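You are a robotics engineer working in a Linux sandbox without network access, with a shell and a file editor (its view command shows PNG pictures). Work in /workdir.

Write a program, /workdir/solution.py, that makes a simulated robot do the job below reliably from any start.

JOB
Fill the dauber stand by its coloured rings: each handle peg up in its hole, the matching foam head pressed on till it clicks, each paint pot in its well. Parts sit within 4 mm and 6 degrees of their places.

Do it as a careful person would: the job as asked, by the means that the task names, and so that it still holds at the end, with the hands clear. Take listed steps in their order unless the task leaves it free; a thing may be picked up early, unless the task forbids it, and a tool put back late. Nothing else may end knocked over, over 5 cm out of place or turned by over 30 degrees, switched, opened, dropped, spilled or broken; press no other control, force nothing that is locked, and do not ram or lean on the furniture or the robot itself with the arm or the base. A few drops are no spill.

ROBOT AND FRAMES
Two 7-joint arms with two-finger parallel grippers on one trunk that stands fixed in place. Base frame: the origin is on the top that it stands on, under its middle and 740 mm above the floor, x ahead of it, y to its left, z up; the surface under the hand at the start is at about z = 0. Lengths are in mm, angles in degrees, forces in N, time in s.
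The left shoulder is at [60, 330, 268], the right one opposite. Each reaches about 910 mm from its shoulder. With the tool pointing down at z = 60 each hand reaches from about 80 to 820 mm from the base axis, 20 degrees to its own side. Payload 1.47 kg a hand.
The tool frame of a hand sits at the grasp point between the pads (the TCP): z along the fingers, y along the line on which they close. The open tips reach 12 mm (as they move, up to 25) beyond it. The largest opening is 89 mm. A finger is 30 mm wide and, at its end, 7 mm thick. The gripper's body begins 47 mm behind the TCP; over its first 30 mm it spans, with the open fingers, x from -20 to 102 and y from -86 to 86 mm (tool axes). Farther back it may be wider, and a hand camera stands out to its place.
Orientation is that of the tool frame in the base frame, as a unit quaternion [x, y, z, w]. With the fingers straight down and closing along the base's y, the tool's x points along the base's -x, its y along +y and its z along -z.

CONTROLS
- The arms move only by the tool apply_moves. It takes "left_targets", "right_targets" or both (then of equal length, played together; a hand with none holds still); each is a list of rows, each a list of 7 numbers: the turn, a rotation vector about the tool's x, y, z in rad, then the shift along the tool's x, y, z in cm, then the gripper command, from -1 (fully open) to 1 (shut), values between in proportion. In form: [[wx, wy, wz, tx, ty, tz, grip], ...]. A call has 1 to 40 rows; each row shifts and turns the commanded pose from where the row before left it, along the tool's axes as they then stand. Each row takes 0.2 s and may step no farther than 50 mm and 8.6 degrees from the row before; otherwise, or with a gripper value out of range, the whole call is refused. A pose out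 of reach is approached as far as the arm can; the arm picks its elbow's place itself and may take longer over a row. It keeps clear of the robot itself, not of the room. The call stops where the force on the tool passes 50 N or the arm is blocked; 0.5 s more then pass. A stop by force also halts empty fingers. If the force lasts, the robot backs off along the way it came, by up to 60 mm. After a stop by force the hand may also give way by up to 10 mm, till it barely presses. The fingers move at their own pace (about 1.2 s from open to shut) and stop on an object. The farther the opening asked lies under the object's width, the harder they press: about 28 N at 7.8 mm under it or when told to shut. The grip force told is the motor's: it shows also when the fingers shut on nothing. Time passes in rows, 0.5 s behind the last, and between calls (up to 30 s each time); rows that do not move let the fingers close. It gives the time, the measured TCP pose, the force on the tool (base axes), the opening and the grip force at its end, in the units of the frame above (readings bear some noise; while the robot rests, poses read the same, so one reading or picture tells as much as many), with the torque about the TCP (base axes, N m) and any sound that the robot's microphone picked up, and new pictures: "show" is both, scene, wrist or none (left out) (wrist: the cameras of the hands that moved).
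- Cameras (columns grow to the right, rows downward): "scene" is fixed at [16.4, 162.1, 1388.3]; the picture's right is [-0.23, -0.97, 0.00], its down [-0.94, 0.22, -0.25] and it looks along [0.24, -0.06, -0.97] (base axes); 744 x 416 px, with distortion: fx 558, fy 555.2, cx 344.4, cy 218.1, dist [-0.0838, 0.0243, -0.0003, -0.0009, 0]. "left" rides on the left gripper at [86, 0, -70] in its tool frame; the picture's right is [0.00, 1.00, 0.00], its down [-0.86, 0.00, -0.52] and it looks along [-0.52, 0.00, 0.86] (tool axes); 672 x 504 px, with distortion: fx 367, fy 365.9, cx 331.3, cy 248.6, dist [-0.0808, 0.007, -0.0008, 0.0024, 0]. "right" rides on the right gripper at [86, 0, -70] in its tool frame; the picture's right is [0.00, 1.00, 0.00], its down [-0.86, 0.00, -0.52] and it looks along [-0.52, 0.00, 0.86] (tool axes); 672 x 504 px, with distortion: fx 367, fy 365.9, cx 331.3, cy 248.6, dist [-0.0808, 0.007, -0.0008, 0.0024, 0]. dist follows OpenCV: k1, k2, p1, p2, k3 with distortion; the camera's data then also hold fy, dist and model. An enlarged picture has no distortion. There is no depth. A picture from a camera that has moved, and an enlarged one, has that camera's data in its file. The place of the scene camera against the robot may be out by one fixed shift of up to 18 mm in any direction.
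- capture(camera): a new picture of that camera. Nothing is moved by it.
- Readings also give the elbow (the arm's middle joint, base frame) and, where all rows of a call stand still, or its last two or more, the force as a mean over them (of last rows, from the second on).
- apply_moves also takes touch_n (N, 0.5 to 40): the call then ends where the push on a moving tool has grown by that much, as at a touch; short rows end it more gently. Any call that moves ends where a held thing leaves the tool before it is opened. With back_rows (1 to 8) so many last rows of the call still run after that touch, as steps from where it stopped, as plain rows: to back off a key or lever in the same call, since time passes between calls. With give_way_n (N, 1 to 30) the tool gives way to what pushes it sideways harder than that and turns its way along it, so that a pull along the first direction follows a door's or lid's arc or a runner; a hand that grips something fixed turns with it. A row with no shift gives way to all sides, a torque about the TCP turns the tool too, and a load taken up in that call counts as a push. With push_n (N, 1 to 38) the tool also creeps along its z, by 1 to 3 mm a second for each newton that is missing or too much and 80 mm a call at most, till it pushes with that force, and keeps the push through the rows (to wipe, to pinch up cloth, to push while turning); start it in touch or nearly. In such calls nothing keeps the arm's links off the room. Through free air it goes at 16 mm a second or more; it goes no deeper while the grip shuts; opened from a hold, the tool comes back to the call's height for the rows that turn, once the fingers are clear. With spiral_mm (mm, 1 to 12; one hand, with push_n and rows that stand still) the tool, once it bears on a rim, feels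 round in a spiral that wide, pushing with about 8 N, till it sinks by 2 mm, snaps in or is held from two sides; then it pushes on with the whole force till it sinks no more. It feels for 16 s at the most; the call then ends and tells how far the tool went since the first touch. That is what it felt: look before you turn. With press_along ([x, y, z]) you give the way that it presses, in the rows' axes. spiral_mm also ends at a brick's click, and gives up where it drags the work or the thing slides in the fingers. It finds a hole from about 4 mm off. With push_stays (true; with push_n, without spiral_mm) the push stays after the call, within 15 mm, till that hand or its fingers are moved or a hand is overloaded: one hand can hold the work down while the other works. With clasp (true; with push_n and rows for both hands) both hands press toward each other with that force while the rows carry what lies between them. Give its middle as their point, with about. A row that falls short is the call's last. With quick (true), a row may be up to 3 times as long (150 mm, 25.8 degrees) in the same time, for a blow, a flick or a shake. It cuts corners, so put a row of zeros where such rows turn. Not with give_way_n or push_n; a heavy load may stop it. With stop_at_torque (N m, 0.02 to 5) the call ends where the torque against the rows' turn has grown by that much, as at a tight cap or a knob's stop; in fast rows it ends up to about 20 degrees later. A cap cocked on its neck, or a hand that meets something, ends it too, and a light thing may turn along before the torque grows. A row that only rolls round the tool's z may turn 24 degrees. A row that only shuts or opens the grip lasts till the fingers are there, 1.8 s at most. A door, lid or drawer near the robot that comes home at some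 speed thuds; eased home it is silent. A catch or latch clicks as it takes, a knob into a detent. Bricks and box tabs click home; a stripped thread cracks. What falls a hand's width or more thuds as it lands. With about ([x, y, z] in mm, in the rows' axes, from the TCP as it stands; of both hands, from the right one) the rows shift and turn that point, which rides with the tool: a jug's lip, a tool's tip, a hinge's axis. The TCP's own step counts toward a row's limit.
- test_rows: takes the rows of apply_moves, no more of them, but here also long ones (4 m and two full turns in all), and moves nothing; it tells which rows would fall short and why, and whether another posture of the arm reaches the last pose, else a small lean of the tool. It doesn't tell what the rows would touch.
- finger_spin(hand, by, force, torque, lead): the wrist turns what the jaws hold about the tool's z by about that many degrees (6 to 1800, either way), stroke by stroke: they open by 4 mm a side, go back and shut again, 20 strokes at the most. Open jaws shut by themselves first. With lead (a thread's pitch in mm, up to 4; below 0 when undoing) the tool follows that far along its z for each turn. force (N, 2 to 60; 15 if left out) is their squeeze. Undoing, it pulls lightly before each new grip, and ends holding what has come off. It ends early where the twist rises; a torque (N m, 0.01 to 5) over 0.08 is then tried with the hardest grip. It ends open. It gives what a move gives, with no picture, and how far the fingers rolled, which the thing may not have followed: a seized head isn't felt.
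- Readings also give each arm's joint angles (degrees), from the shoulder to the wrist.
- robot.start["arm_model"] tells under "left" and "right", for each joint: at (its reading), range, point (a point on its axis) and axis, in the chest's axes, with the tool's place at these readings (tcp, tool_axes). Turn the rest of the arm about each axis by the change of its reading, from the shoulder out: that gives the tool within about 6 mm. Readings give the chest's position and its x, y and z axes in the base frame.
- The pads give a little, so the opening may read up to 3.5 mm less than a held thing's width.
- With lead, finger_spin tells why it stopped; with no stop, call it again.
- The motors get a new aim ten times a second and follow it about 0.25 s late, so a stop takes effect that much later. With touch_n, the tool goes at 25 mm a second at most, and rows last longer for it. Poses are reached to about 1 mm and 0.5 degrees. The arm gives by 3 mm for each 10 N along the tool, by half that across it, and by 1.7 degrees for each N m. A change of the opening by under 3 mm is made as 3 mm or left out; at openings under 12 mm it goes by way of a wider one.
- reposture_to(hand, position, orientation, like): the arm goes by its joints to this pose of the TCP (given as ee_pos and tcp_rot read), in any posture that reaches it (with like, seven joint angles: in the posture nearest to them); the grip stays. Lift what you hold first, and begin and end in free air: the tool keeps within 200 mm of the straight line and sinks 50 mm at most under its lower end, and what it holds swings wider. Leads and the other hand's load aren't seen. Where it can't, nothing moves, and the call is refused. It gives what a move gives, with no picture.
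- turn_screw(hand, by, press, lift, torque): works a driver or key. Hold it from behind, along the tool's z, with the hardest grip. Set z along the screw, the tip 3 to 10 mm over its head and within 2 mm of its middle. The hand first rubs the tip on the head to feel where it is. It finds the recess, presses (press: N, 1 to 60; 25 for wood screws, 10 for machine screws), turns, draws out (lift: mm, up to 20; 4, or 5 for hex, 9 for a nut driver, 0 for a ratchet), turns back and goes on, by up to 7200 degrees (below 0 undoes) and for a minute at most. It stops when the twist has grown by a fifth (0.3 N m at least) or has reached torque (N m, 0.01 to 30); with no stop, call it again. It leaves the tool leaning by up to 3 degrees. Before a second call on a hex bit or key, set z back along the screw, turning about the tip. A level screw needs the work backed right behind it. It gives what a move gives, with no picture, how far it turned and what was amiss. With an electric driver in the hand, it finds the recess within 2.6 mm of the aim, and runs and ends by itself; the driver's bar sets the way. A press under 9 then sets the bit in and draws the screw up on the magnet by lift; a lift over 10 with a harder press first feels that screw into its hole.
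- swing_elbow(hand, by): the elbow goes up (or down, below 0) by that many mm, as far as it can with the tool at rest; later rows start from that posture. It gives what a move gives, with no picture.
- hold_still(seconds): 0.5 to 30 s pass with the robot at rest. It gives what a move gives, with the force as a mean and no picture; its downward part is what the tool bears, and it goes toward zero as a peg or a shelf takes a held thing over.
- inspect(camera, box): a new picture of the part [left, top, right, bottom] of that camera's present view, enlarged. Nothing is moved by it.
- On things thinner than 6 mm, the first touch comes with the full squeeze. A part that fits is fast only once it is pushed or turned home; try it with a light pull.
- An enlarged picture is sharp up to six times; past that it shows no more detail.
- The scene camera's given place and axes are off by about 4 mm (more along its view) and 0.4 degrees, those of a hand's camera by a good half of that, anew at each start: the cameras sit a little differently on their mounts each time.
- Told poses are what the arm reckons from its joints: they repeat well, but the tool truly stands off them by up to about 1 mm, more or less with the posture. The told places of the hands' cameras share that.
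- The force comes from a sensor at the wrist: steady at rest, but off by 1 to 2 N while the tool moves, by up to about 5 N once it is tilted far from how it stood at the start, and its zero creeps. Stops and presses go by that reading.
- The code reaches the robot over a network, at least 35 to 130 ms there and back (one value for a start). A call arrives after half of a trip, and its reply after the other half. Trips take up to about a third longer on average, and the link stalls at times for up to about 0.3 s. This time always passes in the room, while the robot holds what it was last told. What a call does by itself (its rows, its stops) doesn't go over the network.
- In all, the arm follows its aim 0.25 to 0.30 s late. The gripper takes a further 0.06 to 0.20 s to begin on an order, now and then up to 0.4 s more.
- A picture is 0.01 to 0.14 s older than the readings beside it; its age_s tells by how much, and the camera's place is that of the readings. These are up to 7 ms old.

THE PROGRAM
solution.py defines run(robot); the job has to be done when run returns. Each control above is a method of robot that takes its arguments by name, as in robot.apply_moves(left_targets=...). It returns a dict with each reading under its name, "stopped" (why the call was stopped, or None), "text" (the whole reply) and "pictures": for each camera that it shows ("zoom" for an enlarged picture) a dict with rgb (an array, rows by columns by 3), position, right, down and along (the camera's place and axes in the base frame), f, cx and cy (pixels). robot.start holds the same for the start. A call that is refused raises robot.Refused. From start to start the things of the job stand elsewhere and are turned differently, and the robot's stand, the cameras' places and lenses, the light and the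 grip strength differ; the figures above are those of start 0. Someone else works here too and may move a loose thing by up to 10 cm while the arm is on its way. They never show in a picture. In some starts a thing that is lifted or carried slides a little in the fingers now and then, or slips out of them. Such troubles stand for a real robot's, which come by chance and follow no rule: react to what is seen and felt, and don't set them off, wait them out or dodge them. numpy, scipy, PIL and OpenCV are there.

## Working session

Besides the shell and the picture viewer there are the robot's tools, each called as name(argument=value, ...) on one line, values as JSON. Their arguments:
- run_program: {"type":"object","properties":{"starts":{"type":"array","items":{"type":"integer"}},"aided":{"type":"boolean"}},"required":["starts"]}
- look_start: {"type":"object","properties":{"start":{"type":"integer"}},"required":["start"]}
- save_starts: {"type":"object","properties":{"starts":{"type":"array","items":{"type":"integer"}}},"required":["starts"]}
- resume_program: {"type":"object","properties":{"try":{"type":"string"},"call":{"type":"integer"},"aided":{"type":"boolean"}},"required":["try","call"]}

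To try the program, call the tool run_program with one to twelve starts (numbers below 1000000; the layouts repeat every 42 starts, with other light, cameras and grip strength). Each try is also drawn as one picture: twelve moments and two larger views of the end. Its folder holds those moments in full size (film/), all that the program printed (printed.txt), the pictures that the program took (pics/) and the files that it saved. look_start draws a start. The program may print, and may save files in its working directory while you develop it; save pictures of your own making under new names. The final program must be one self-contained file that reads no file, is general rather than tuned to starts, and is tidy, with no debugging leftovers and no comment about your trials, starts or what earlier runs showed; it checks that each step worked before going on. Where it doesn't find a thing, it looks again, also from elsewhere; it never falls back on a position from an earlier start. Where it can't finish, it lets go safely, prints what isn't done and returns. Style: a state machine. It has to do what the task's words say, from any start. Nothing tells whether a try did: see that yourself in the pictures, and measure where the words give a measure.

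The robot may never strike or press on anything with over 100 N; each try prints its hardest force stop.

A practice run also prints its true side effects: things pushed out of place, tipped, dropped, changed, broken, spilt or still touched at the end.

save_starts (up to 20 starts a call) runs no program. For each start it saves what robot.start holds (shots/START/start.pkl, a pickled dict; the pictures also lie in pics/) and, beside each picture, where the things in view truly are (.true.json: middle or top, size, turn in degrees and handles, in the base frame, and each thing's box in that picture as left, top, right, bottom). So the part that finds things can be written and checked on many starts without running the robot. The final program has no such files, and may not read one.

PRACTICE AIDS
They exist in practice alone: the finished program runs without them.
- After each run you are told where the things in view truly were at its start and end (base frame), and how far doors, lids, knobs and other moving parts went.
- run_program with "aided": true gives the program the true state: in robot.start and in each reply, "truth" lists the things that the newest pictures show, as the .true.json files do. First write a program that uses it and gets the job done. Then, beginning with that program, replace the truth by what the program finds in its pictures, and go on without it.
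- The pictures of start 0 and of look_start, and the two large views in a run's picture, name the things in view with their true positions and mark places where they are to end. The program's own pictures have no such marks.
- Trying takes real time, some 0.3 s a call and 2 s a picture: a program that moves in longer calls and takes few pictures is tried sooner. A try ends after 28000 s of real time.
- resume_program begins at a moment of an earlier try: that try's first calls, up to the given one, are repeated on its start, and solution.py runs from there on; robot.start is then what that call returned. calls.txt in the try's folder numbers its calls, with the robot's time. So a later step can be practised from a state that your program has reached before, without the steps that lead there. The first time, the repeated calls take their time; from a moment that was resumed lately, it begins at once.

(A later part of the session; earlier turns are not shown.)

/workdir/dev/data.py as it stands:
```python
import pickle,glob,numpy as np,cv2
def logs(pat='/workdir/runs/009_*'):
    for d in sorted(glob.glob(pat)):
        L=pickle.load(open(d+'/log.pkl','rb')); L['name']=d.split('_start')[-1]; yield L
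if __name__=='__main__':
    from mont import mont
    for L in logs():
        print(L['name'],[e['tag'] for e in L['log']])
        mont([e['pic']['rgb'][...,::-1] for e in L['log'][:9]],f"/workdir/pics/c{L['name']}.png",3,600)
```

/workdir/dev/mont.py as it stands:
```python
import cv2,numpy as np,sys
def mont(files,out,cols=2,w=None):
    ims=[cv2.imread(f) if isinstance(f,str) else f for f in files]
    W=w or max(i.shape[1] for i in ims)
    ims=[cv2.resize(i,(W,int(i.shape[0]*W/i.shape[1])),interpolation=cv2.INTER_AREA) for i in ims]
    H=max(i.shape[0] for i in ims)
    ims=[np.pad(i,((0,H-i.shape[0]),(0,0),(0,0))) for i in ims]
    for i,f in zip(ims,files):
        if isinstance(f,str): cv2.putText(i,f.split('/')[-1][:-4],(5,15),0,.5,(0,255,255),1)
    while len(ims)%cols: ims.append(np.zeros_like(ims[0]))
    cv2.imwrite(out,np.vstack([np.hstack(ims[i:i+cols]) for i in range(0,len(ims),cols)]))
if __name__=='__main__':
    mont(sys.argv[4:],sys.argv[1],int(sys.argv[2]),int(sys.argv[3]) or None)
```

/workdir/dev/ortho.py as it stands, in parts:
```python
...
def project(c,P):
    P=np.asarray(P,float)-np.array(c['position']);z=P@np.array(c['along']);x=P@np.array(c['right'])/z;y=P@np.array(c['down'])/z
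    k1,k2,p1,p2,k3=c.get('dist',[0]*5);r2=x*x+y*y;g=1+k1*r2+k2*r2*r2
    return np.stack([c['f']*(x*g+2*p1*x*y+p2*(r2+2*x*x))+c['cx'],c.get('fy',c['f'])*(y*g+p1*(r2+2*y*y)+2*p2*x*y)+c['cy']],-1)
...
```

View /workdir/pics/a.png

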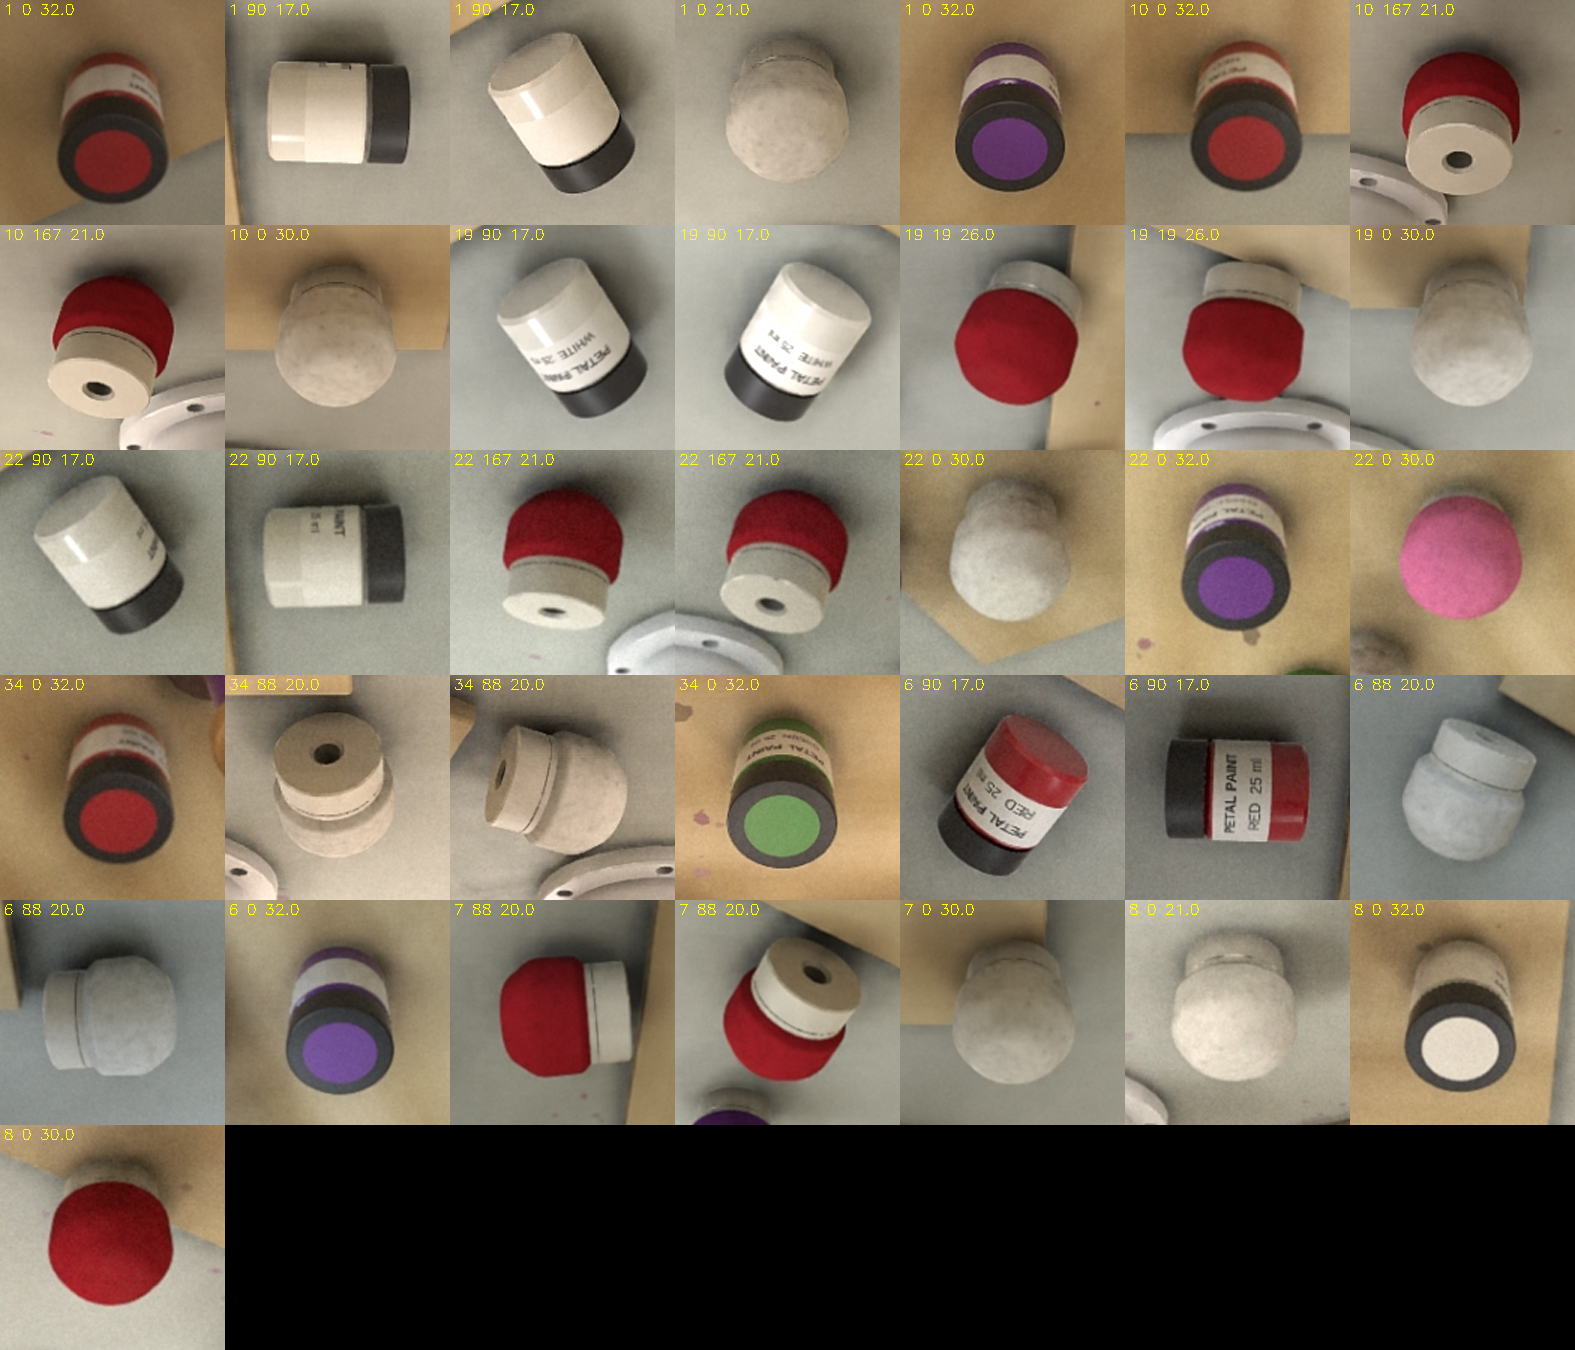

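View /workdir/pics/b.png

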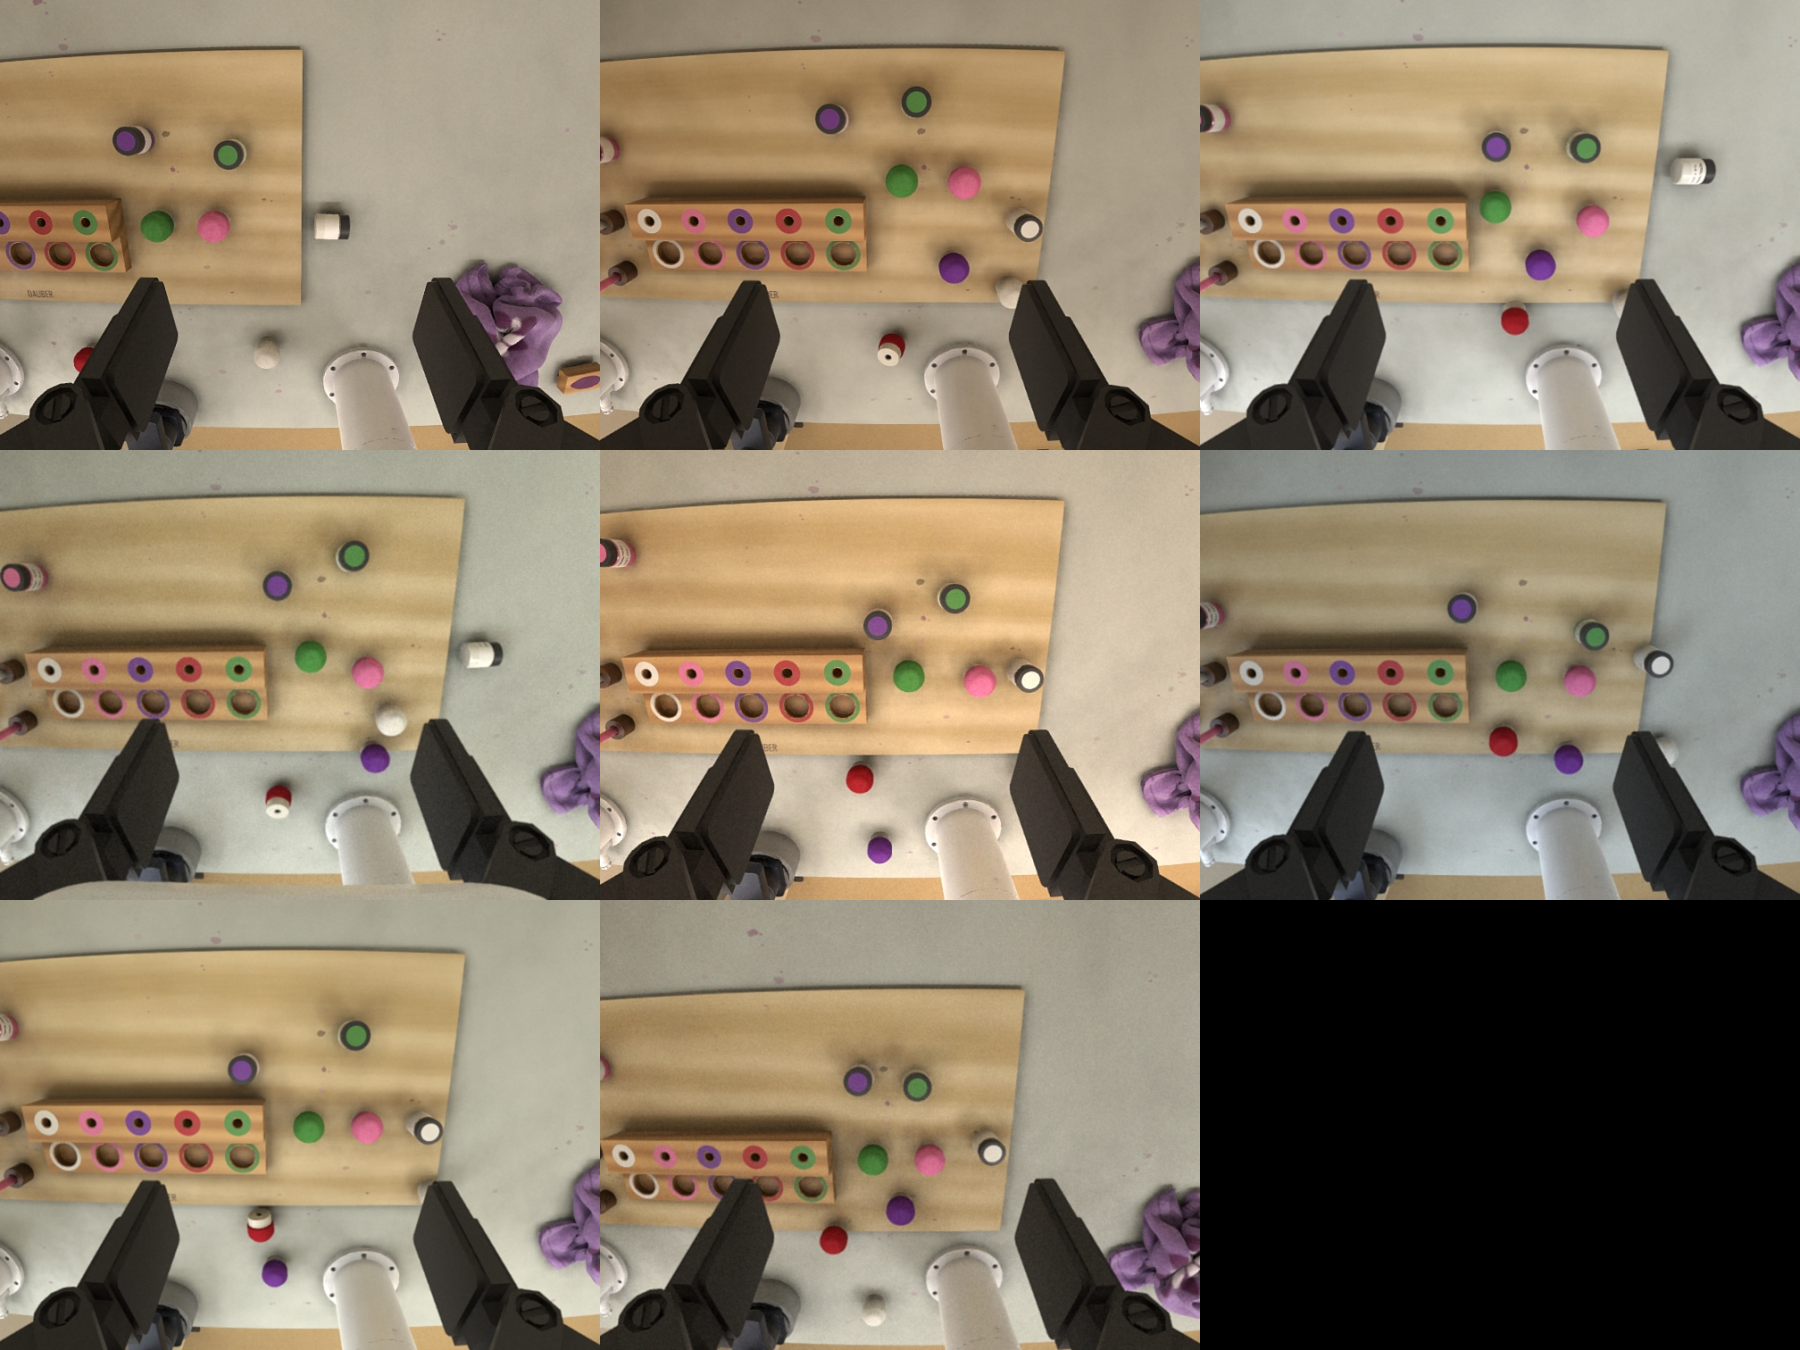

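```bash
cd /workdir && cat > dev/v2.py <<'E'
from data import *; from ortho import project
from scipy.spatial.transform import Rotation as Rot
np.set_printoptions(precision=2,suppress=True,linewidth=200)
def cam(c): return np.array(c['position']),np.column_stack([c['right'],c['down'],c['along']])
def samp(c,P,k=1):
    uv=project(c,P).round().astype(int).reshape(-1,2); ok=(uv[:,0]>3)&(uv[:,0]<668)&(uv[:,1]>3)&(uv[:,1]<300)
    if ok.mean()<.9: return None
    return np.median(c['rgb'][uv[ok,1],uv[ok,0]].astype(float),0)
a=np.linspace(0,6.28,40); circ=np.c_[np.cos(a),np.sin(a),0*a]
def lc(x): x=np.log(x+4); return np.array([x[0]-x[1],x[2]-x[1],x.mean()])
for L in logs():
    st=L['start']; T=L['truth']
    for h in ('left','right'):
        p,R=cam(st['pictures'][h]); Rt=Rot.from_quat(st[h+'_tcp_rot']).as_matrix(); pt=np.array(st[h+'_ee_pos'])
        mp,mR=Rt.T@(p-pt),Rt.T@R; d=[]
        for e in L['log']:
            if e['hand']==h:
                p,R=cam(e['pic']); Rt=R@mR.T; d.append(np.linalg.norm(p-Rt@mp-e['pose'][0]))
        e=[e for e in L['log'] if e['hand']==h and e['tag']=='cal'][0]; c=e['pic']; s=np.array(T['dauber stand']['centre'][:2]+[0.])
        w=lc(samp(c,s+[28,128,49]+12.5*circ)) if samp(c,s+[28,128,49]+12.5*circ) is not None else None
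        print(L['name'],h,mp,mR[:,2],'f',c['f'],'settle',np.max(d).round(2),'white',w)
        if w is None: continue
        print('    ',*[lc(samp(c,s+[28,y,49]+12.5*circ))-w for y in (64,0,-64,-128)],'stand',lc(samp(c,s+[28,32,49]+8*circ))-w,'board',lc(samp(c,s+[130,0,9]+20*circ))-w)
E
python3 dev/v2.py
```

```text
1 left [ 83.9   0.4 -70.9] [-0.52  0.    0.86] f 367.0 settle 3.71 white [ 0.09 -0.11  5.34]
     [ 0.49  0.28 -0.23] [ 0.39  0.65 -0.62] [ 0.89  0.11 -0.82] [-0.43 -0.48 -0.78] stand [ 0.23 -0.32 -0.45] board [ 0.11 -0.24 -0.35]
1 right [ 86.    0.  -69.7] [-0.52  0.    0.86] f 367.0 settle 0.9 white [ 0.08 -0.11  5.29]
     [ 0.52  0.3  -0.24] [ 0.41  0.68 -0.66] [ 0.96  0.13 -0.89] [-0.43 -0.48 -0.78] stand [ 0.24 -0.34 -0.46] board [ 0.11 -0.26 -0.35]
10 left [ 86.76  -0.6  -70.77] [-0.52  0.    0.86] f 367.0 settle 2.57 white [ 0.09 -0.14  5.24]
     [ 0.53  0.29 -0.27] [ 0.41  0.67 -0.6 ] [ 0.98  0.11 -0.76] [-0.44 -0.48 -0.57] stand [ 0.25 -0.33 -0.46] board [ 0.11 -0.25 -0.3 ]
10 right [ 85.7    0.07 -69.8 ] [-0.52  0.    0.86] f 367.0 settle 0.68 white [ 0.1  -0.14  5.11]
     [ 0.54  0.31 -0.26] [ 0.42  0.7  -0.6 ] [ 0.97  0.13 -0.78] [-0.42 -0.47 -0.63] stand [ 0.25 -0.34 -0.45] board [ 0.12 -0.26 -0.32]
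19 left [ 86.4   -1.34 -70.8 ] [-0.52  0.    0.86] f 367.0 settle 2.83 white [ 0.04 -0.06  5.14]
     [ 0.52  0.3  -0.27] [ 0.39  0.68 -0.61] [ 0.96  0.15 -0.77] [-0.45 -0.45 -0.6 ] stand [ 0.25 -0.3  -0.45] board [ 0.11 -0.24 -0.25]
19 right [ 85.66   0.57 -69.67] [-0.52 -0.    0.86] f 367.0 settle 0.84 white [ 0.04 -0.07  5.31]
     [ 0.52  0.29 -0.27] [ 0.38  0.66 -0.58] [ 0.9   0.12 -0.74] [-0.44 -0.44 -0.6 ] stand [ 0.25 -0.31 -0.45] board [ 0.1  -0.24 -0.25]
22 left [ 84.8  -0.7 -70.7] [-0.52 -0.    0.86] f 367.0 settle 2.73 white [ 0.03 -0.1   5.02]
     [ 0.48  0.26 -0.26] [ 0.38  0.65 -0.63] [ 0.94  0.07 -0.79] [-0.44 -0.48 -0.61] stand [ 0.22 -0.32 -0.43] board [ 0.09 -0.25 -0.27]
22 right [ 86.    0.2 -69.8] [-0.52  0.    0.86] f 367.0 settle 1.14 white [ 0.04 -0.09  5.22]
     [ 0.5   0.29 -0.22] [ 0.39  0.66 -0.55] [ 0.93  0.09 -0.7 ] [-0.4  -0.46 -0.5 ] stand [ 0.23 -0.31 -0.39] board [ 0.09 -0.23 -0.22]
34 left [ 86.4   -1.23 -70.9 ] [-0.52 -0.    0.86] f 367.0 settle 2.65 white [ 0.09 -0.12  5.24]
     [ 0.5   0.28 -0.27] [ 0.39  0.66 -0.64] [ 0.93  0.07 -0.84] [-0.37 -0.48 -0.67] stand [ 0.25 -0.33 -0.46] board [ 0.1  -0.27 -0.34]
34 right [ 85.5    0.37 -69.7 ] [-0.52 -0.    0.86] f 367.0 settle 1.0 white [ 0.1  -0.13  5.33]
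     [ 0.53  0.3  -0.26] [ 0.42  0.7  -0.6 ] [ 0.96  0.13 -0.76] [-0.42 -0.44 -0.58] stand [ 0.25 -0.33 -0.42] board [ 0.11 -0.26 -0.3 ]
6 left [ 84.8    1.07 -70.9 ] [-0.52 -0.    0.86] f 367.0 settle 3.01 white [ 0.04 -0.07  5.17]
     [ 0.53  0.29 -0.27] [ 0.41  0.69 -0.64] [ 0.97  0.13 -0.79] [-0.45 -0.48 -0.67] stand [ 0.26 -0.32 -0.46] board [ 0.11 -0.25 -0.32]
6 right [ 85.86  -0.2  -69.97] [-0.52  0.    0.86] f 367.0 settle 1.1 white [-0.01 -0.02  5.19]
     [ 0.53  0.3  -0.27] [ 0.4   0.69 -0.62] [ 0.98  0.14 -0.77] [-0.44 -0.46 -0.6 ] stand [ 0.25 -0.32 -0.45] board [ 0.11 -0.25 -0.29]
7 left [ 87.04   0.93 -70.83] [-0.52  0.    0.86] f 367.0 settle 3.08 white [ 0.04 -0.11  5.05]
     [ 0.53  0.31 -0.25] [ 0.43  0.71 -0.6 ] [ 0.99  0.13 -0.79] [-0.46 -0.48 -0.62] stand [ 0.25 -0.35 -0.43] board [ 0.11 -0.25 -0.23]
7 right [ 85.6   -0.41 -69.6 ] [-0.52  0.    0.86] f 367.0 settle 0.86 white [ 0.04 -0.1   5.18]
     [ 0.53  0.31 -0.23] [ 0.43  0.73 -0.58] [ 1.02  0.14 -0.81] [-0.45 -0.48 -0.67] stand [ 0.25 -0.35 -0.42] board [ 0.1  -0.26 -0.28]
8 left [ 84.8  -1.1 -70.7] [-0.52  0.    0.86] f 367.0 settle 3.37 white [ 0.08 -0.12  5.09]
     [ 0.52  0.27 -0.3 ] [ 0.42  0.61 -0.65] [ 0.85  0.01 -0.76] [-0.36 -0.45 -0.59] stand [ 0.27 -0.32 -0.46] board [ 0.12 -0.27 -0.27]
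8 right [ 85.6   0.4 -69.5] [-0.52 -0.    0.86] f 367.0 settle 0.98 white [ 0.06 -0.1   5.3 ]
     [ 0.55  0.3  -0.29] [ 0.39  0.66 -0.63] [ 0.92  0.11 -0.8 ] [-0.43 -0.45 -0.65] stand [ 0.26 -0.34 -0.49] board [ 0.1  -0.26 -0.3 ]
```

```bash
cd /workdir && cat > dev/v3.py <<'E'
from data import *; from ortho import project
from scipy.spatial.transform import Rotation as Rot
np.set_printoptions(precision=2,suppress=True,linewidth=200)
def cam(c): return np.array(c['position']),np.column_stack([c['right'],c['down'],c['along']])
for L in list(logs())[:2]:
    st=L['start']
    for h in ('left','right'):
        es=[dict(pic=st['pictures'][h],pose=(np.array(st[h+'_ee_pos']),Rot.from_quat(st[h+'_tcp_rot']).as_matrix()),tag='start')]+[e for e in L['log'] if e['hand']==h]
        for e in es:
            p,R=cam(e['pic']); pt,Rt=e['pose']; off=p-pt-Rt@[86,0,-70]
            print(h,e['tag'][:8],'base',off,'tool',Rt.T@off,'rot',np.degrees(Rot.from_matrix(Rt.T@R).as_rotvec()), e['pic']['age_s'])
E
python3 dev/v3.py
```

```text
left start base [2.1 0.4 0.9] tool [-2.1  0.4 -0.9] rot [-24.43 -24.43  87.54] 0.032
left survey base [1.2  0.33 0.76] tool [ 1.35 -0.33 -0.45] rot [-24.34 -24.39  87.61] 0.03
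left cal base [1.13 0.46 0.75] tool [ 1.2  -0.47 -0.63] rot [-24.48 -24.35  87.54] 0.029
left cal base [2.02 0.97 1.56] tool [ 0.21 -2.23 -1.56] rot [-24.35 -24.37  87.49] 0.04
left cal base [1.91 0.56 0.88] tool [-1.51 -0.81 -1.35] rot [-24.36 -24.46  87.49] 0.055
left red pain base [2.14 0.8  0.8 ] tool [-1.77 -1.45 -0.79] rot [-24.41 -24.35  87.55] 0.048
left red daub base [1.71 0.88 1.1 ] tool [-1.63 -1.04 -1.08] rot [-24.36 -24.37  87.58] 0.045
right start base [ 0.   0.  -0.3] tool [0.  0.  0.3] rot [-24.41 -24.42  87.53] 0.03
right survey base [-0.7  -0.17 -0.28] tool [-0.75  0.17  0.1 ] rot [-24.4  -24.43  87.58] 0.055
right cal base [-0.82  0.4  -0.5 ] tool [-0.92 -0.4   0.26] rot [-24.44 -24.33  87.53] 0.031
right cal base [-0.45 -0.4  -0.53] tool [-0.66 -0.28  0.37] rot [-24.43 -24.36  87.47] 0.043
right cal base [-0.18 -0.15 -0.65] tool [-0.13 -0.24  0.63] rot [-24.42 -24.56  87.46] 0.044
right white pa base [-0.54  0.2  -0.23] tool [-0.54 -0.2   0.23] rot [-24.47 -24.31  87.59] 0.031
right white pa base [-0.56 -0.32 -0.23] tool [-0.56 -0.32  0.23] rot [-24.4  -24.33  87.56] 0.026
right white fo base [-0.64 -0.41 -0.44] tool [-0.55 -0.35  0.59] rot [-24.35 -24.49  87.47] 0.026
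right purple p base [-0.33 -0.37 -0.19] tool [-0.16 -0.47  0.19] rot [-24.51 -24.35  87.56] 0.023
left start base [-0.76 -0.6   0.77] tool [ 0.76 -0.6  -0.77] rot [-24.38 -24.31  87.58] 0.034
left survey base [-1.62 -0.81  0.96] tool [-1.35  0.8  -1.32] rot [-24.31 -24.44  87.6 ] 0.045
left cal base [-1.7  -0.61  0.82] tool [-1.41  0.61 -1.26] rot [-24.39 -24.37  87.57] 0.052
left cal base [-1.44 -0.4   0.51] tool [ 0.03  1.49 -0.52] rot [-24.53 -24.45  87.56] 0.056
left cal base [-1.04 -0.39  0.49] tool [ 1.14  0.36 -0.19] rot [-24.53 -24.36  87.61] 0.037
left red pain base [-1.44 -0.2   0.88] tool [ 0.2   1.44 -0.87] rot [-24.36 -24.5   87.63] 0.05
right start base [ 0.3   0.07 -0.2 ] tool [-0.3   0.07  0.2 ] rot [-24.46 -24.32  87.61] 0.051
right survey base [-0.05  0.32 -0.27] tool [-0.11 -0.32  0.25] rot [-24.39 -24.39  87.48] 0.034
right cal base [-0.2  -0.24 -0.38] tool [-0.29  0.24  0.31] rot [-24.31 -24.5   87.49] 0.024
right cal base [ 0.23 -0.13 -0.43] tool [-0.16  0.26  0.4 ] rot [-24.35 -24.36  87.64] 0.048
right cal base [ 0.65 -0.12 -0.55] tool [-0.71  0.32  0.37] rot [-24.4 -24.4  87.6] 0.042
right red foam base [ 0.21 -0.27 -0.04] tool [-0.22  0.21  0.15] rot [-24.29 -24.37  87.55] 0.028
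right red foam base [ 0.32  0.04 -0.05] tool [ 0.29  0.13 -0.08] rot [-24.45 -24.32  87.48] 0.053
right white fo base [ 0.21  0.11 -0.4 ] tool [ 0.3  -0.11  0.34] rot [-24.42 -24.36  87.51] 0.044
```

```bash
cd /workdir && ls runs/00[5-8]*/pics | head -80 | tr '\n' ' '; sed -n 1,60p dev/t3.py | head -80
```

```text
runs/005_start0/pics: 000_left.json 000_left.png 000_right.json 000_right.png 000_scene.json 000_scene.png 002_right.json 002_right.png 004_left.json 004_left.png 007_left.json 007_left.png 008_zoom.json 008_zoom.png 011_right.json 011_right.png 014_right.json 014_right.png 016_right.json 016_right.png 018_right.json 018_right.png 020_right.json 020_right.png  runs/006_start5/pics: 000_left.json 000_left.png 000_right.json 000_right.png 000_scene.json 000_scene.png 044_right.json 044_right.png 047_right.json 047_right.png 049_right.json 049_right.png 050_left.json 050_left.png 052_right.json 052_right.png 055_right.json 055_right.png 056_scene.json 056_scene.png  runs/007_start0/pics: 000_left.json 000_left.png 000_right.json 000_right.png 000_scene.json 000_scene.png 006_left.json 006_left.png 009_left.json 009_left.png 011_left.json 011_left.png 013_left.json 013_left.png 015_left.json 015_left.png 018_left.json 018_left.png 020_left.json 020_left.png 023_left.json 023_left.png 026_scene.json 026_scene.png 028_right.json 028_right.png 031_right.json 031_right.png 034_right.json 034_right.png 036_right.json from ortho import *
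P='runs/006_start5/pics/'
c=load(P+'047_right');s=672/744
for uv in [(487,335),(487,347),(497,350),(497,480),(740,333),(740,345),(232,240),(232,500)]:
    d=ray(c,uv[0]*s,uv[1]*s);p=np.array(c['position'])
    print(uv,[p+d*(y-p[1])/d[1] for y in (700,780)])
def tri(obs):
    A=np.zeros((3,3));b=np.zeros(3)
    for c,u,v in obs:
        d=ray(c,u,v);d/=np.linalg.norm(d);M=np.eye(3)-np.outer(d,d);A+=M;b+=M@np.array(c['position'])
    return np.linalg.solve(A,b)
c52=load(P+'052_right');c55=load(P+'055_right');cs=load(P+'056_scene')
print('sill',tri([(c,487*s,335*s),(c55,436*s,(1666-1116)*s)]))
print('bracket front',tri([(c52,(1096-744)*s,(848-558)*s),(c55,410*s,(1410-1116)*s)]),tri([(c52,(1146-744)*s,(848-558)*s),(c55,445*s,(1393-1116)*s)]))
for uv in [(1215-744,1372-1116),(1300-744,1360-1116),(1385-744,1348-1116),(1415-744,1300-1116),(1190-744,1350-1116),(1232-744,1397-1116)]:
    d=ray(cs,*uv);p=np.array(cs['position']);print(uv,p+d*(0-p[1])/d[1])
```

```bash
cd /workdir && ls runs/007_start0/pics/*.png runs/008_start0/pics/*.png | xargs -n1 basename | tr '\n' ' '; python3 dev/mont.py pics/a.png 4 450 runs/007_start0/pics/0{09,13,15,18,23,31,34,36}_*t.png $(ls runs/007_start0/pics/*t.png | tail -8)
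```

```text
000_left.png 000_right.png 000_scene.png 006_left.png 009_left.png 011_left.png 013_left.png 015_left.png 018_left.png 020_left.png 023_left.png 026_scene.png 028_right.png 031_right.png 034_right.png 036_right.png 038_right.png 041_right.png 043_right.png 045_right.png 058_right.png 063_right.png 065_scene.png 067_right.png 070_right.png 072_right.png 074_right.png 076_right.png 079_right.png 081_right.png 084_right.png 087_scene.png 000_left.png 000_right.png 000_scene.png 011_left.png 022_right.png 024_right.png 030_right.png 047_right.png 051_right.png 
```

View /workdir/pics/a.png

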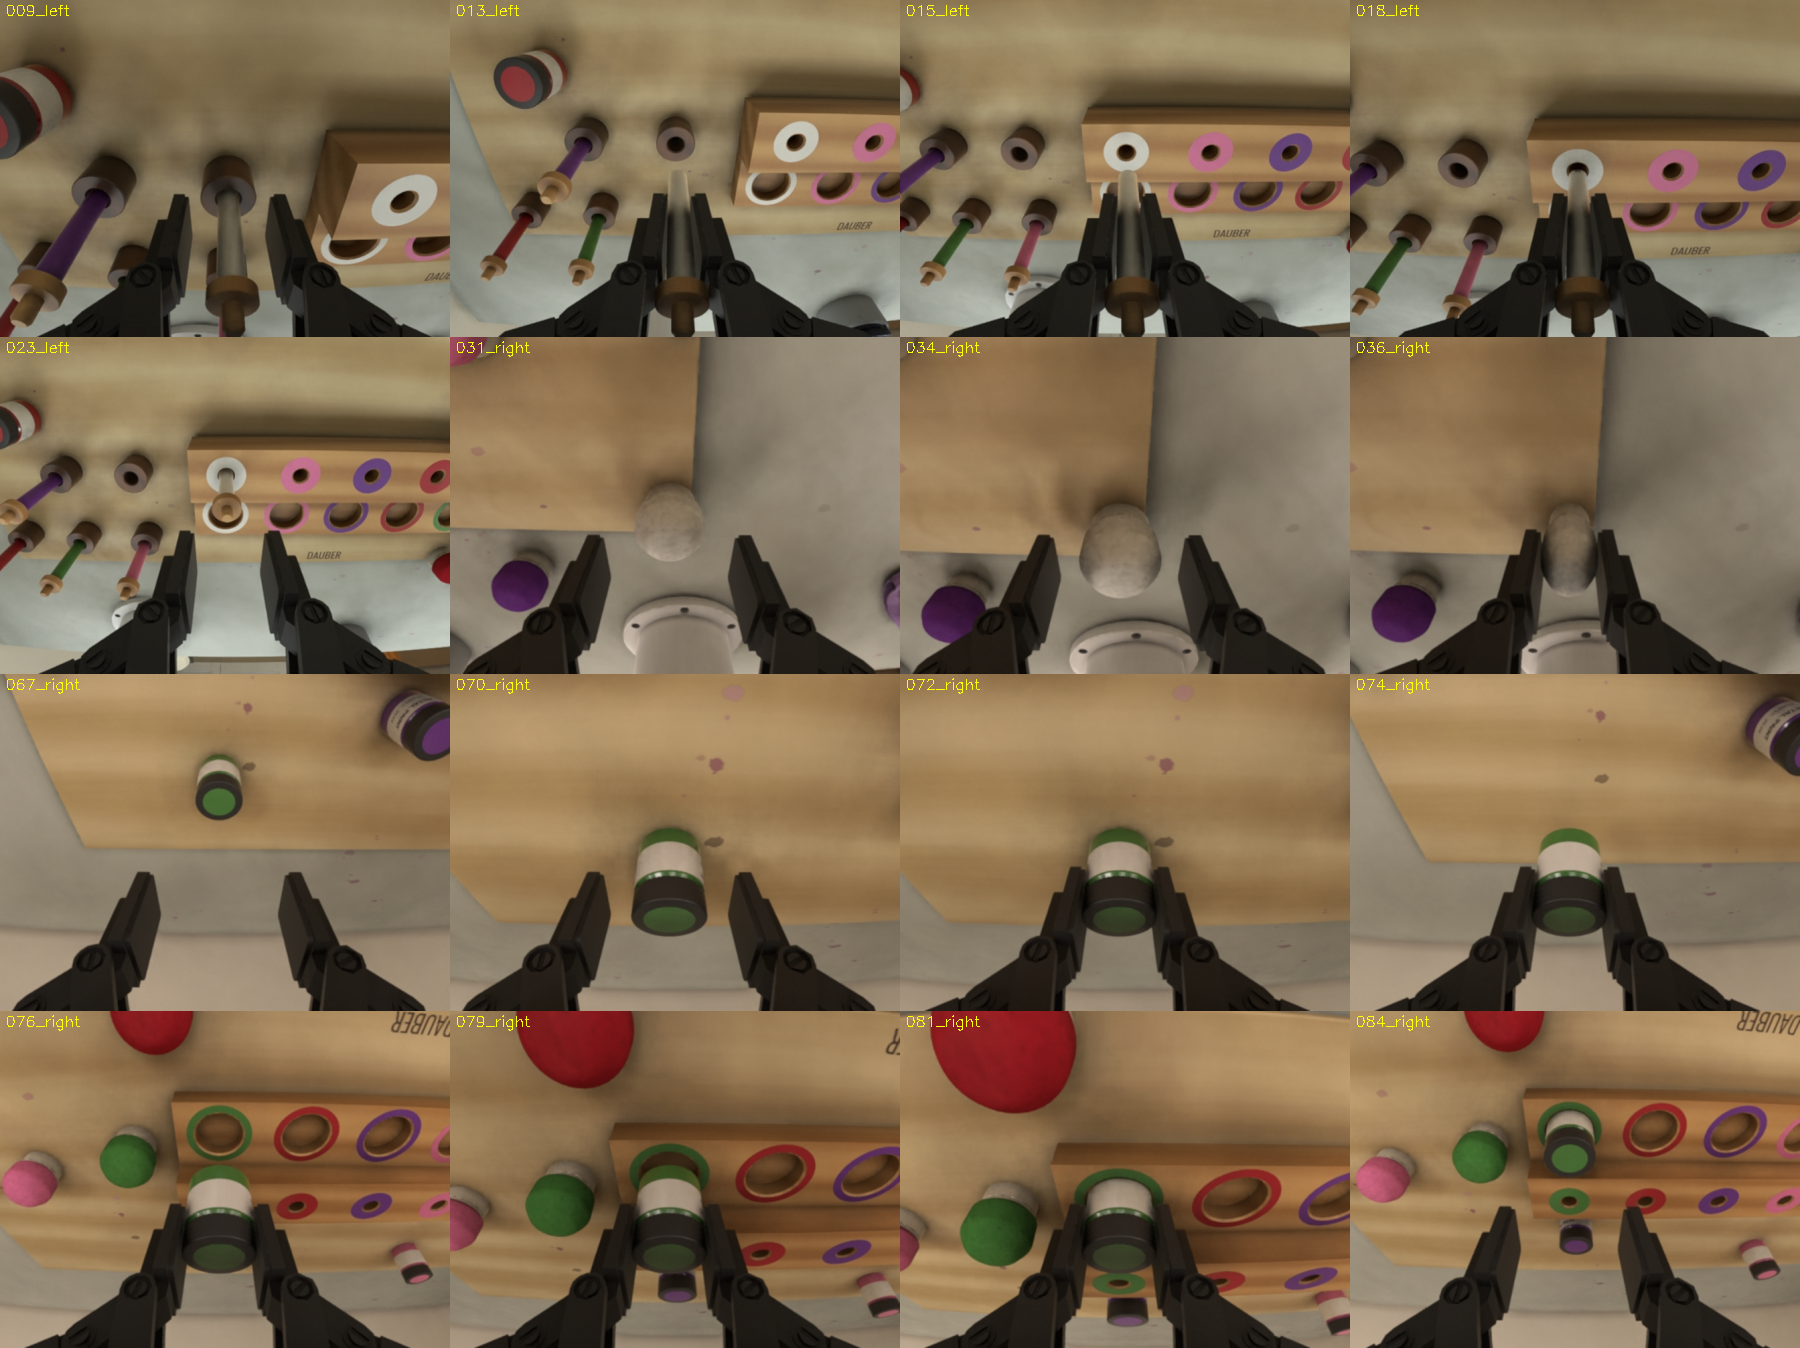

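```bash
cd /workdir && python3 dev/mont.py pics/a.png 4 450 runs/007_start0/pics/0{41,43,45,58}_*t.png runs/008_start{0,42}/pics/0{22,24,30,47}_right.png; cat dev/e4.py | tail -30
```

```text
    x.repo('right',[312,-230,200],ori(0),[40,-30,-10,140,0,70,-150])
    x.repo('left',[346,-48,170],ori(0),[50,0,0,120,0,60,-130])
    x.go('left',[346,-48,136]); x.snap('left')
    x.go('left',[346,-48,92],step=5,touch_n=5)
    x.grip('left',35)
    x.by('left',[0,0,90])
    x.go('left',[350,250,250])
    x.g['right']=1-2*58/89
    x.go('right',[312,-118,200])
    x.repo('right',[312,-118,130],ori(90),[40,-30,-10,140,0,70,-50])
    x.go('right',[312,-118,40],step=25)
    x.grip('right',[32,0,32][v]); x.snap('right')
    x.go('right',[312,-118,190]); x.snap('right')
    off=np.array([[0,0,0],[1.5,0,0],[2,2,0]][v])
    x.go('right',off+[346,-48,190])
    for z in (170,160,150): x.go('right',off+[346,-48,z])
    x.snap('right')
    x.go('right',off+[346,-48,125],step=3,touch_n=3)
    z=[[0,0,0,0,0,0,x.g['right']]]
    if v==0:
        for i in range(12):
            r=x.by('right',[0,0,-2],still=2)
            if r['right_ft_force'][2]>30: break
    else:
        r=x.call('apply_moves',right_targets=z*5,push_n=28,**({'spiral_mm':4} if v==2 else {})); x.rep('right',*x.cmd['right'],r); x.cmd['right']=x.pose('right'); print(r.keys())
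    x.snap('right')
    x.grip('right',58)
    x.by('right',[0,0,50]); show(x,'green','right')
    x.save()
    print('wall',time.time()-t0)[ WARN:0@0.131] global loadsave.cpp:275 findDecoder imread_('runs/008_start42/pics/022_right.png'): can't open/read file: check file path/integrity
[ WARN:0@0.161] global loadsave.cpp:275 findDecoder imread_('runs/008_start42/pics/047_right.png'): can't open/read file: check file path/integrity
Traceback (most recent call last):
  File "/workdir/dev/mont.py", line 13, in <module>
    mont(sys.argv[4:],sys.argv[1],int(sys.argv[2]),int(sys.argv[3]) or None)
    ~~~~^^^^^^^^^^^^^^^^^^^^^^^^^^^^^^^^^^^^^^^^^^^^^^^^^^^^^^^^^^^^^^^^^^^^
  File "/workdir/dev/mont.py", line 5, in mont
    ims=[cv2.resize(i,(W,int(i.shape[0]*W/i.shape[1])),interpolation=cv2.INTER_AREA) for i in ims]
                             ^^^^^^^
AttributeError: 'NoneType' object has no attribute 'shape'
```

View /workdir/pics/a.png

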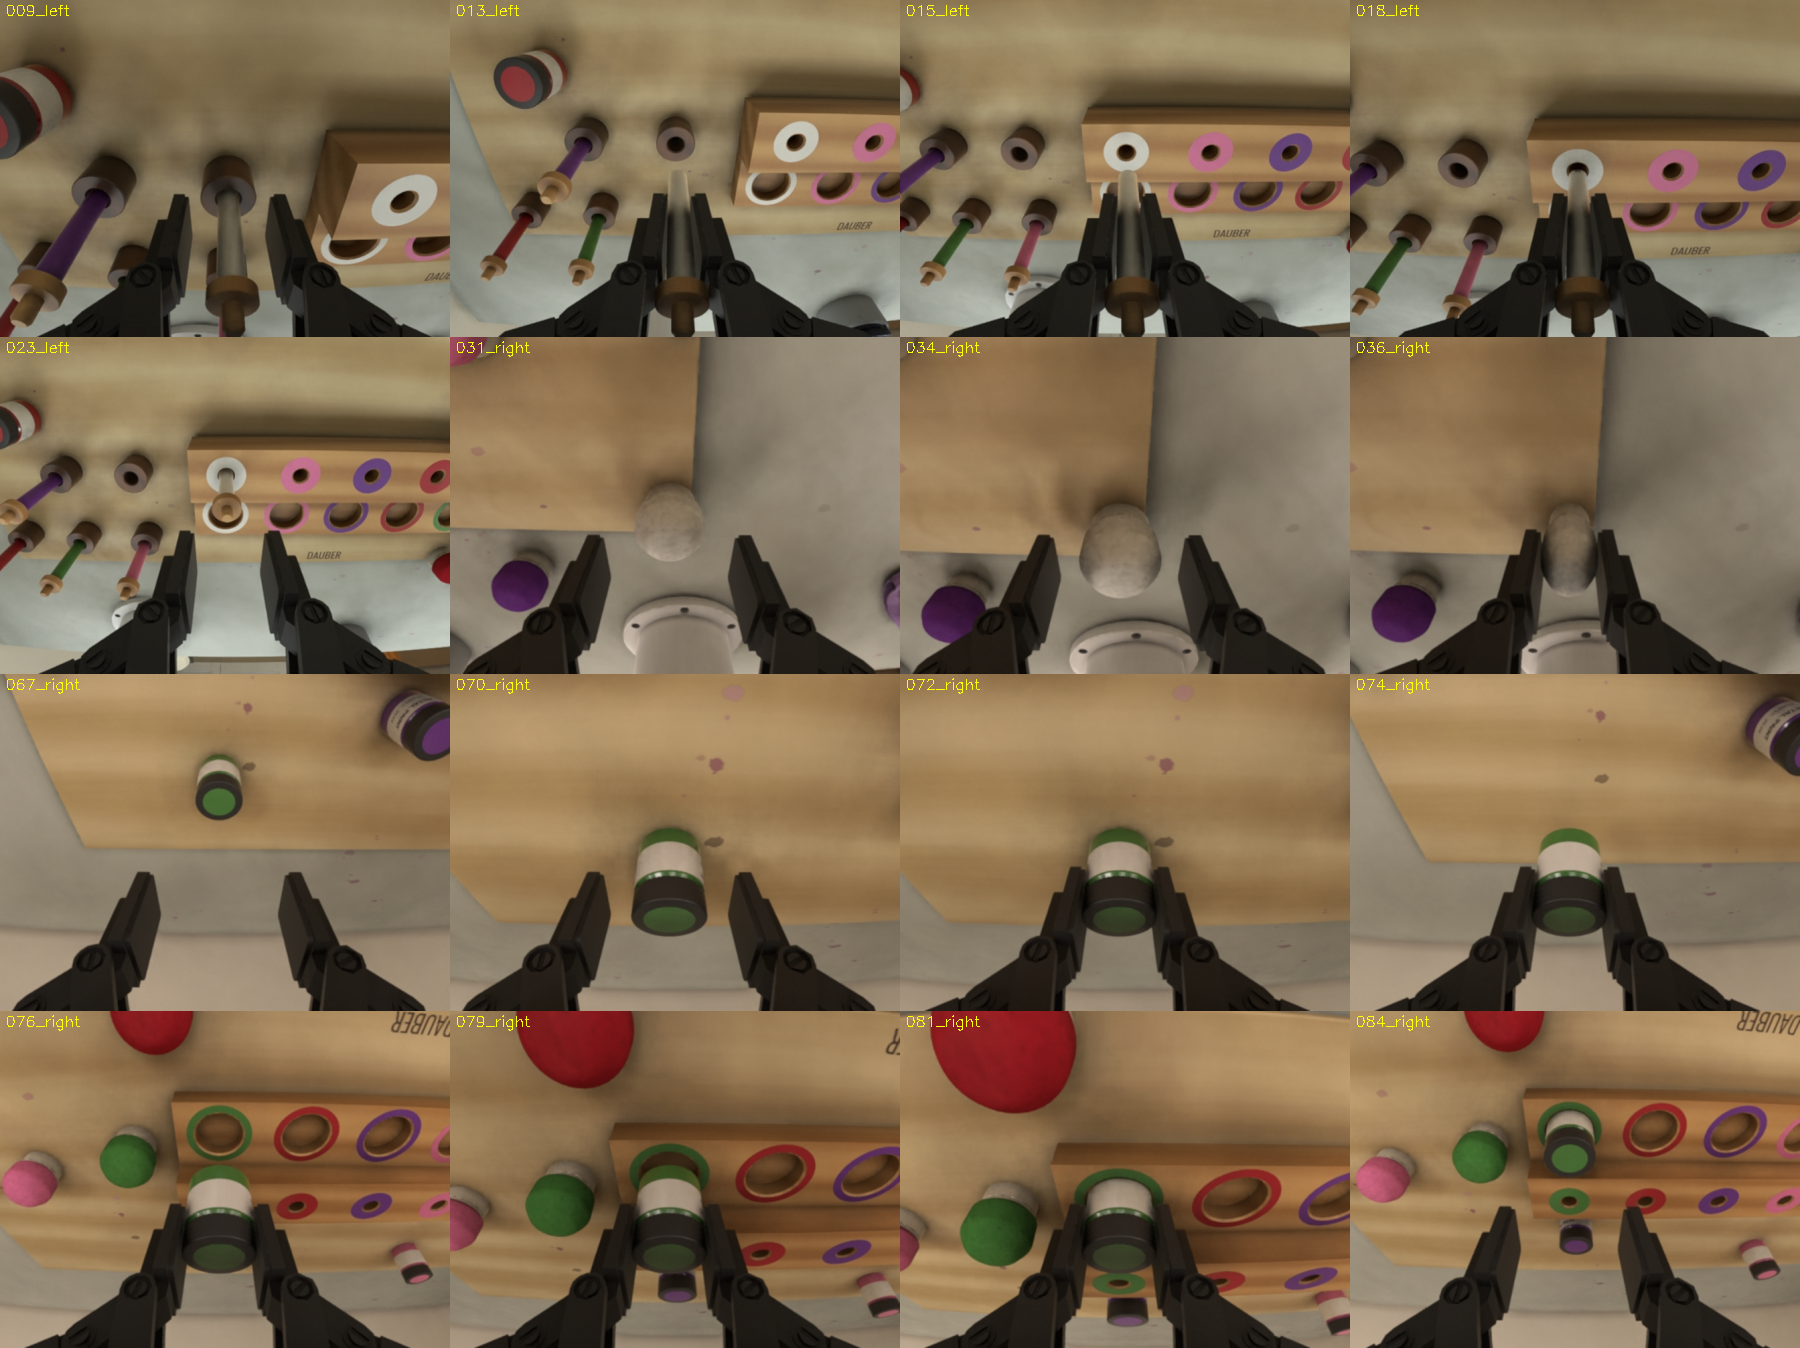

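```bash
cd /workdir && python3 dev/mont.py pics/a.png 3 480 runs/007_start0/pics/0{43,45,58}_*t.png runs/008_start0/pics/0{22,24,30}_right.png
```

```text
(no output)
```

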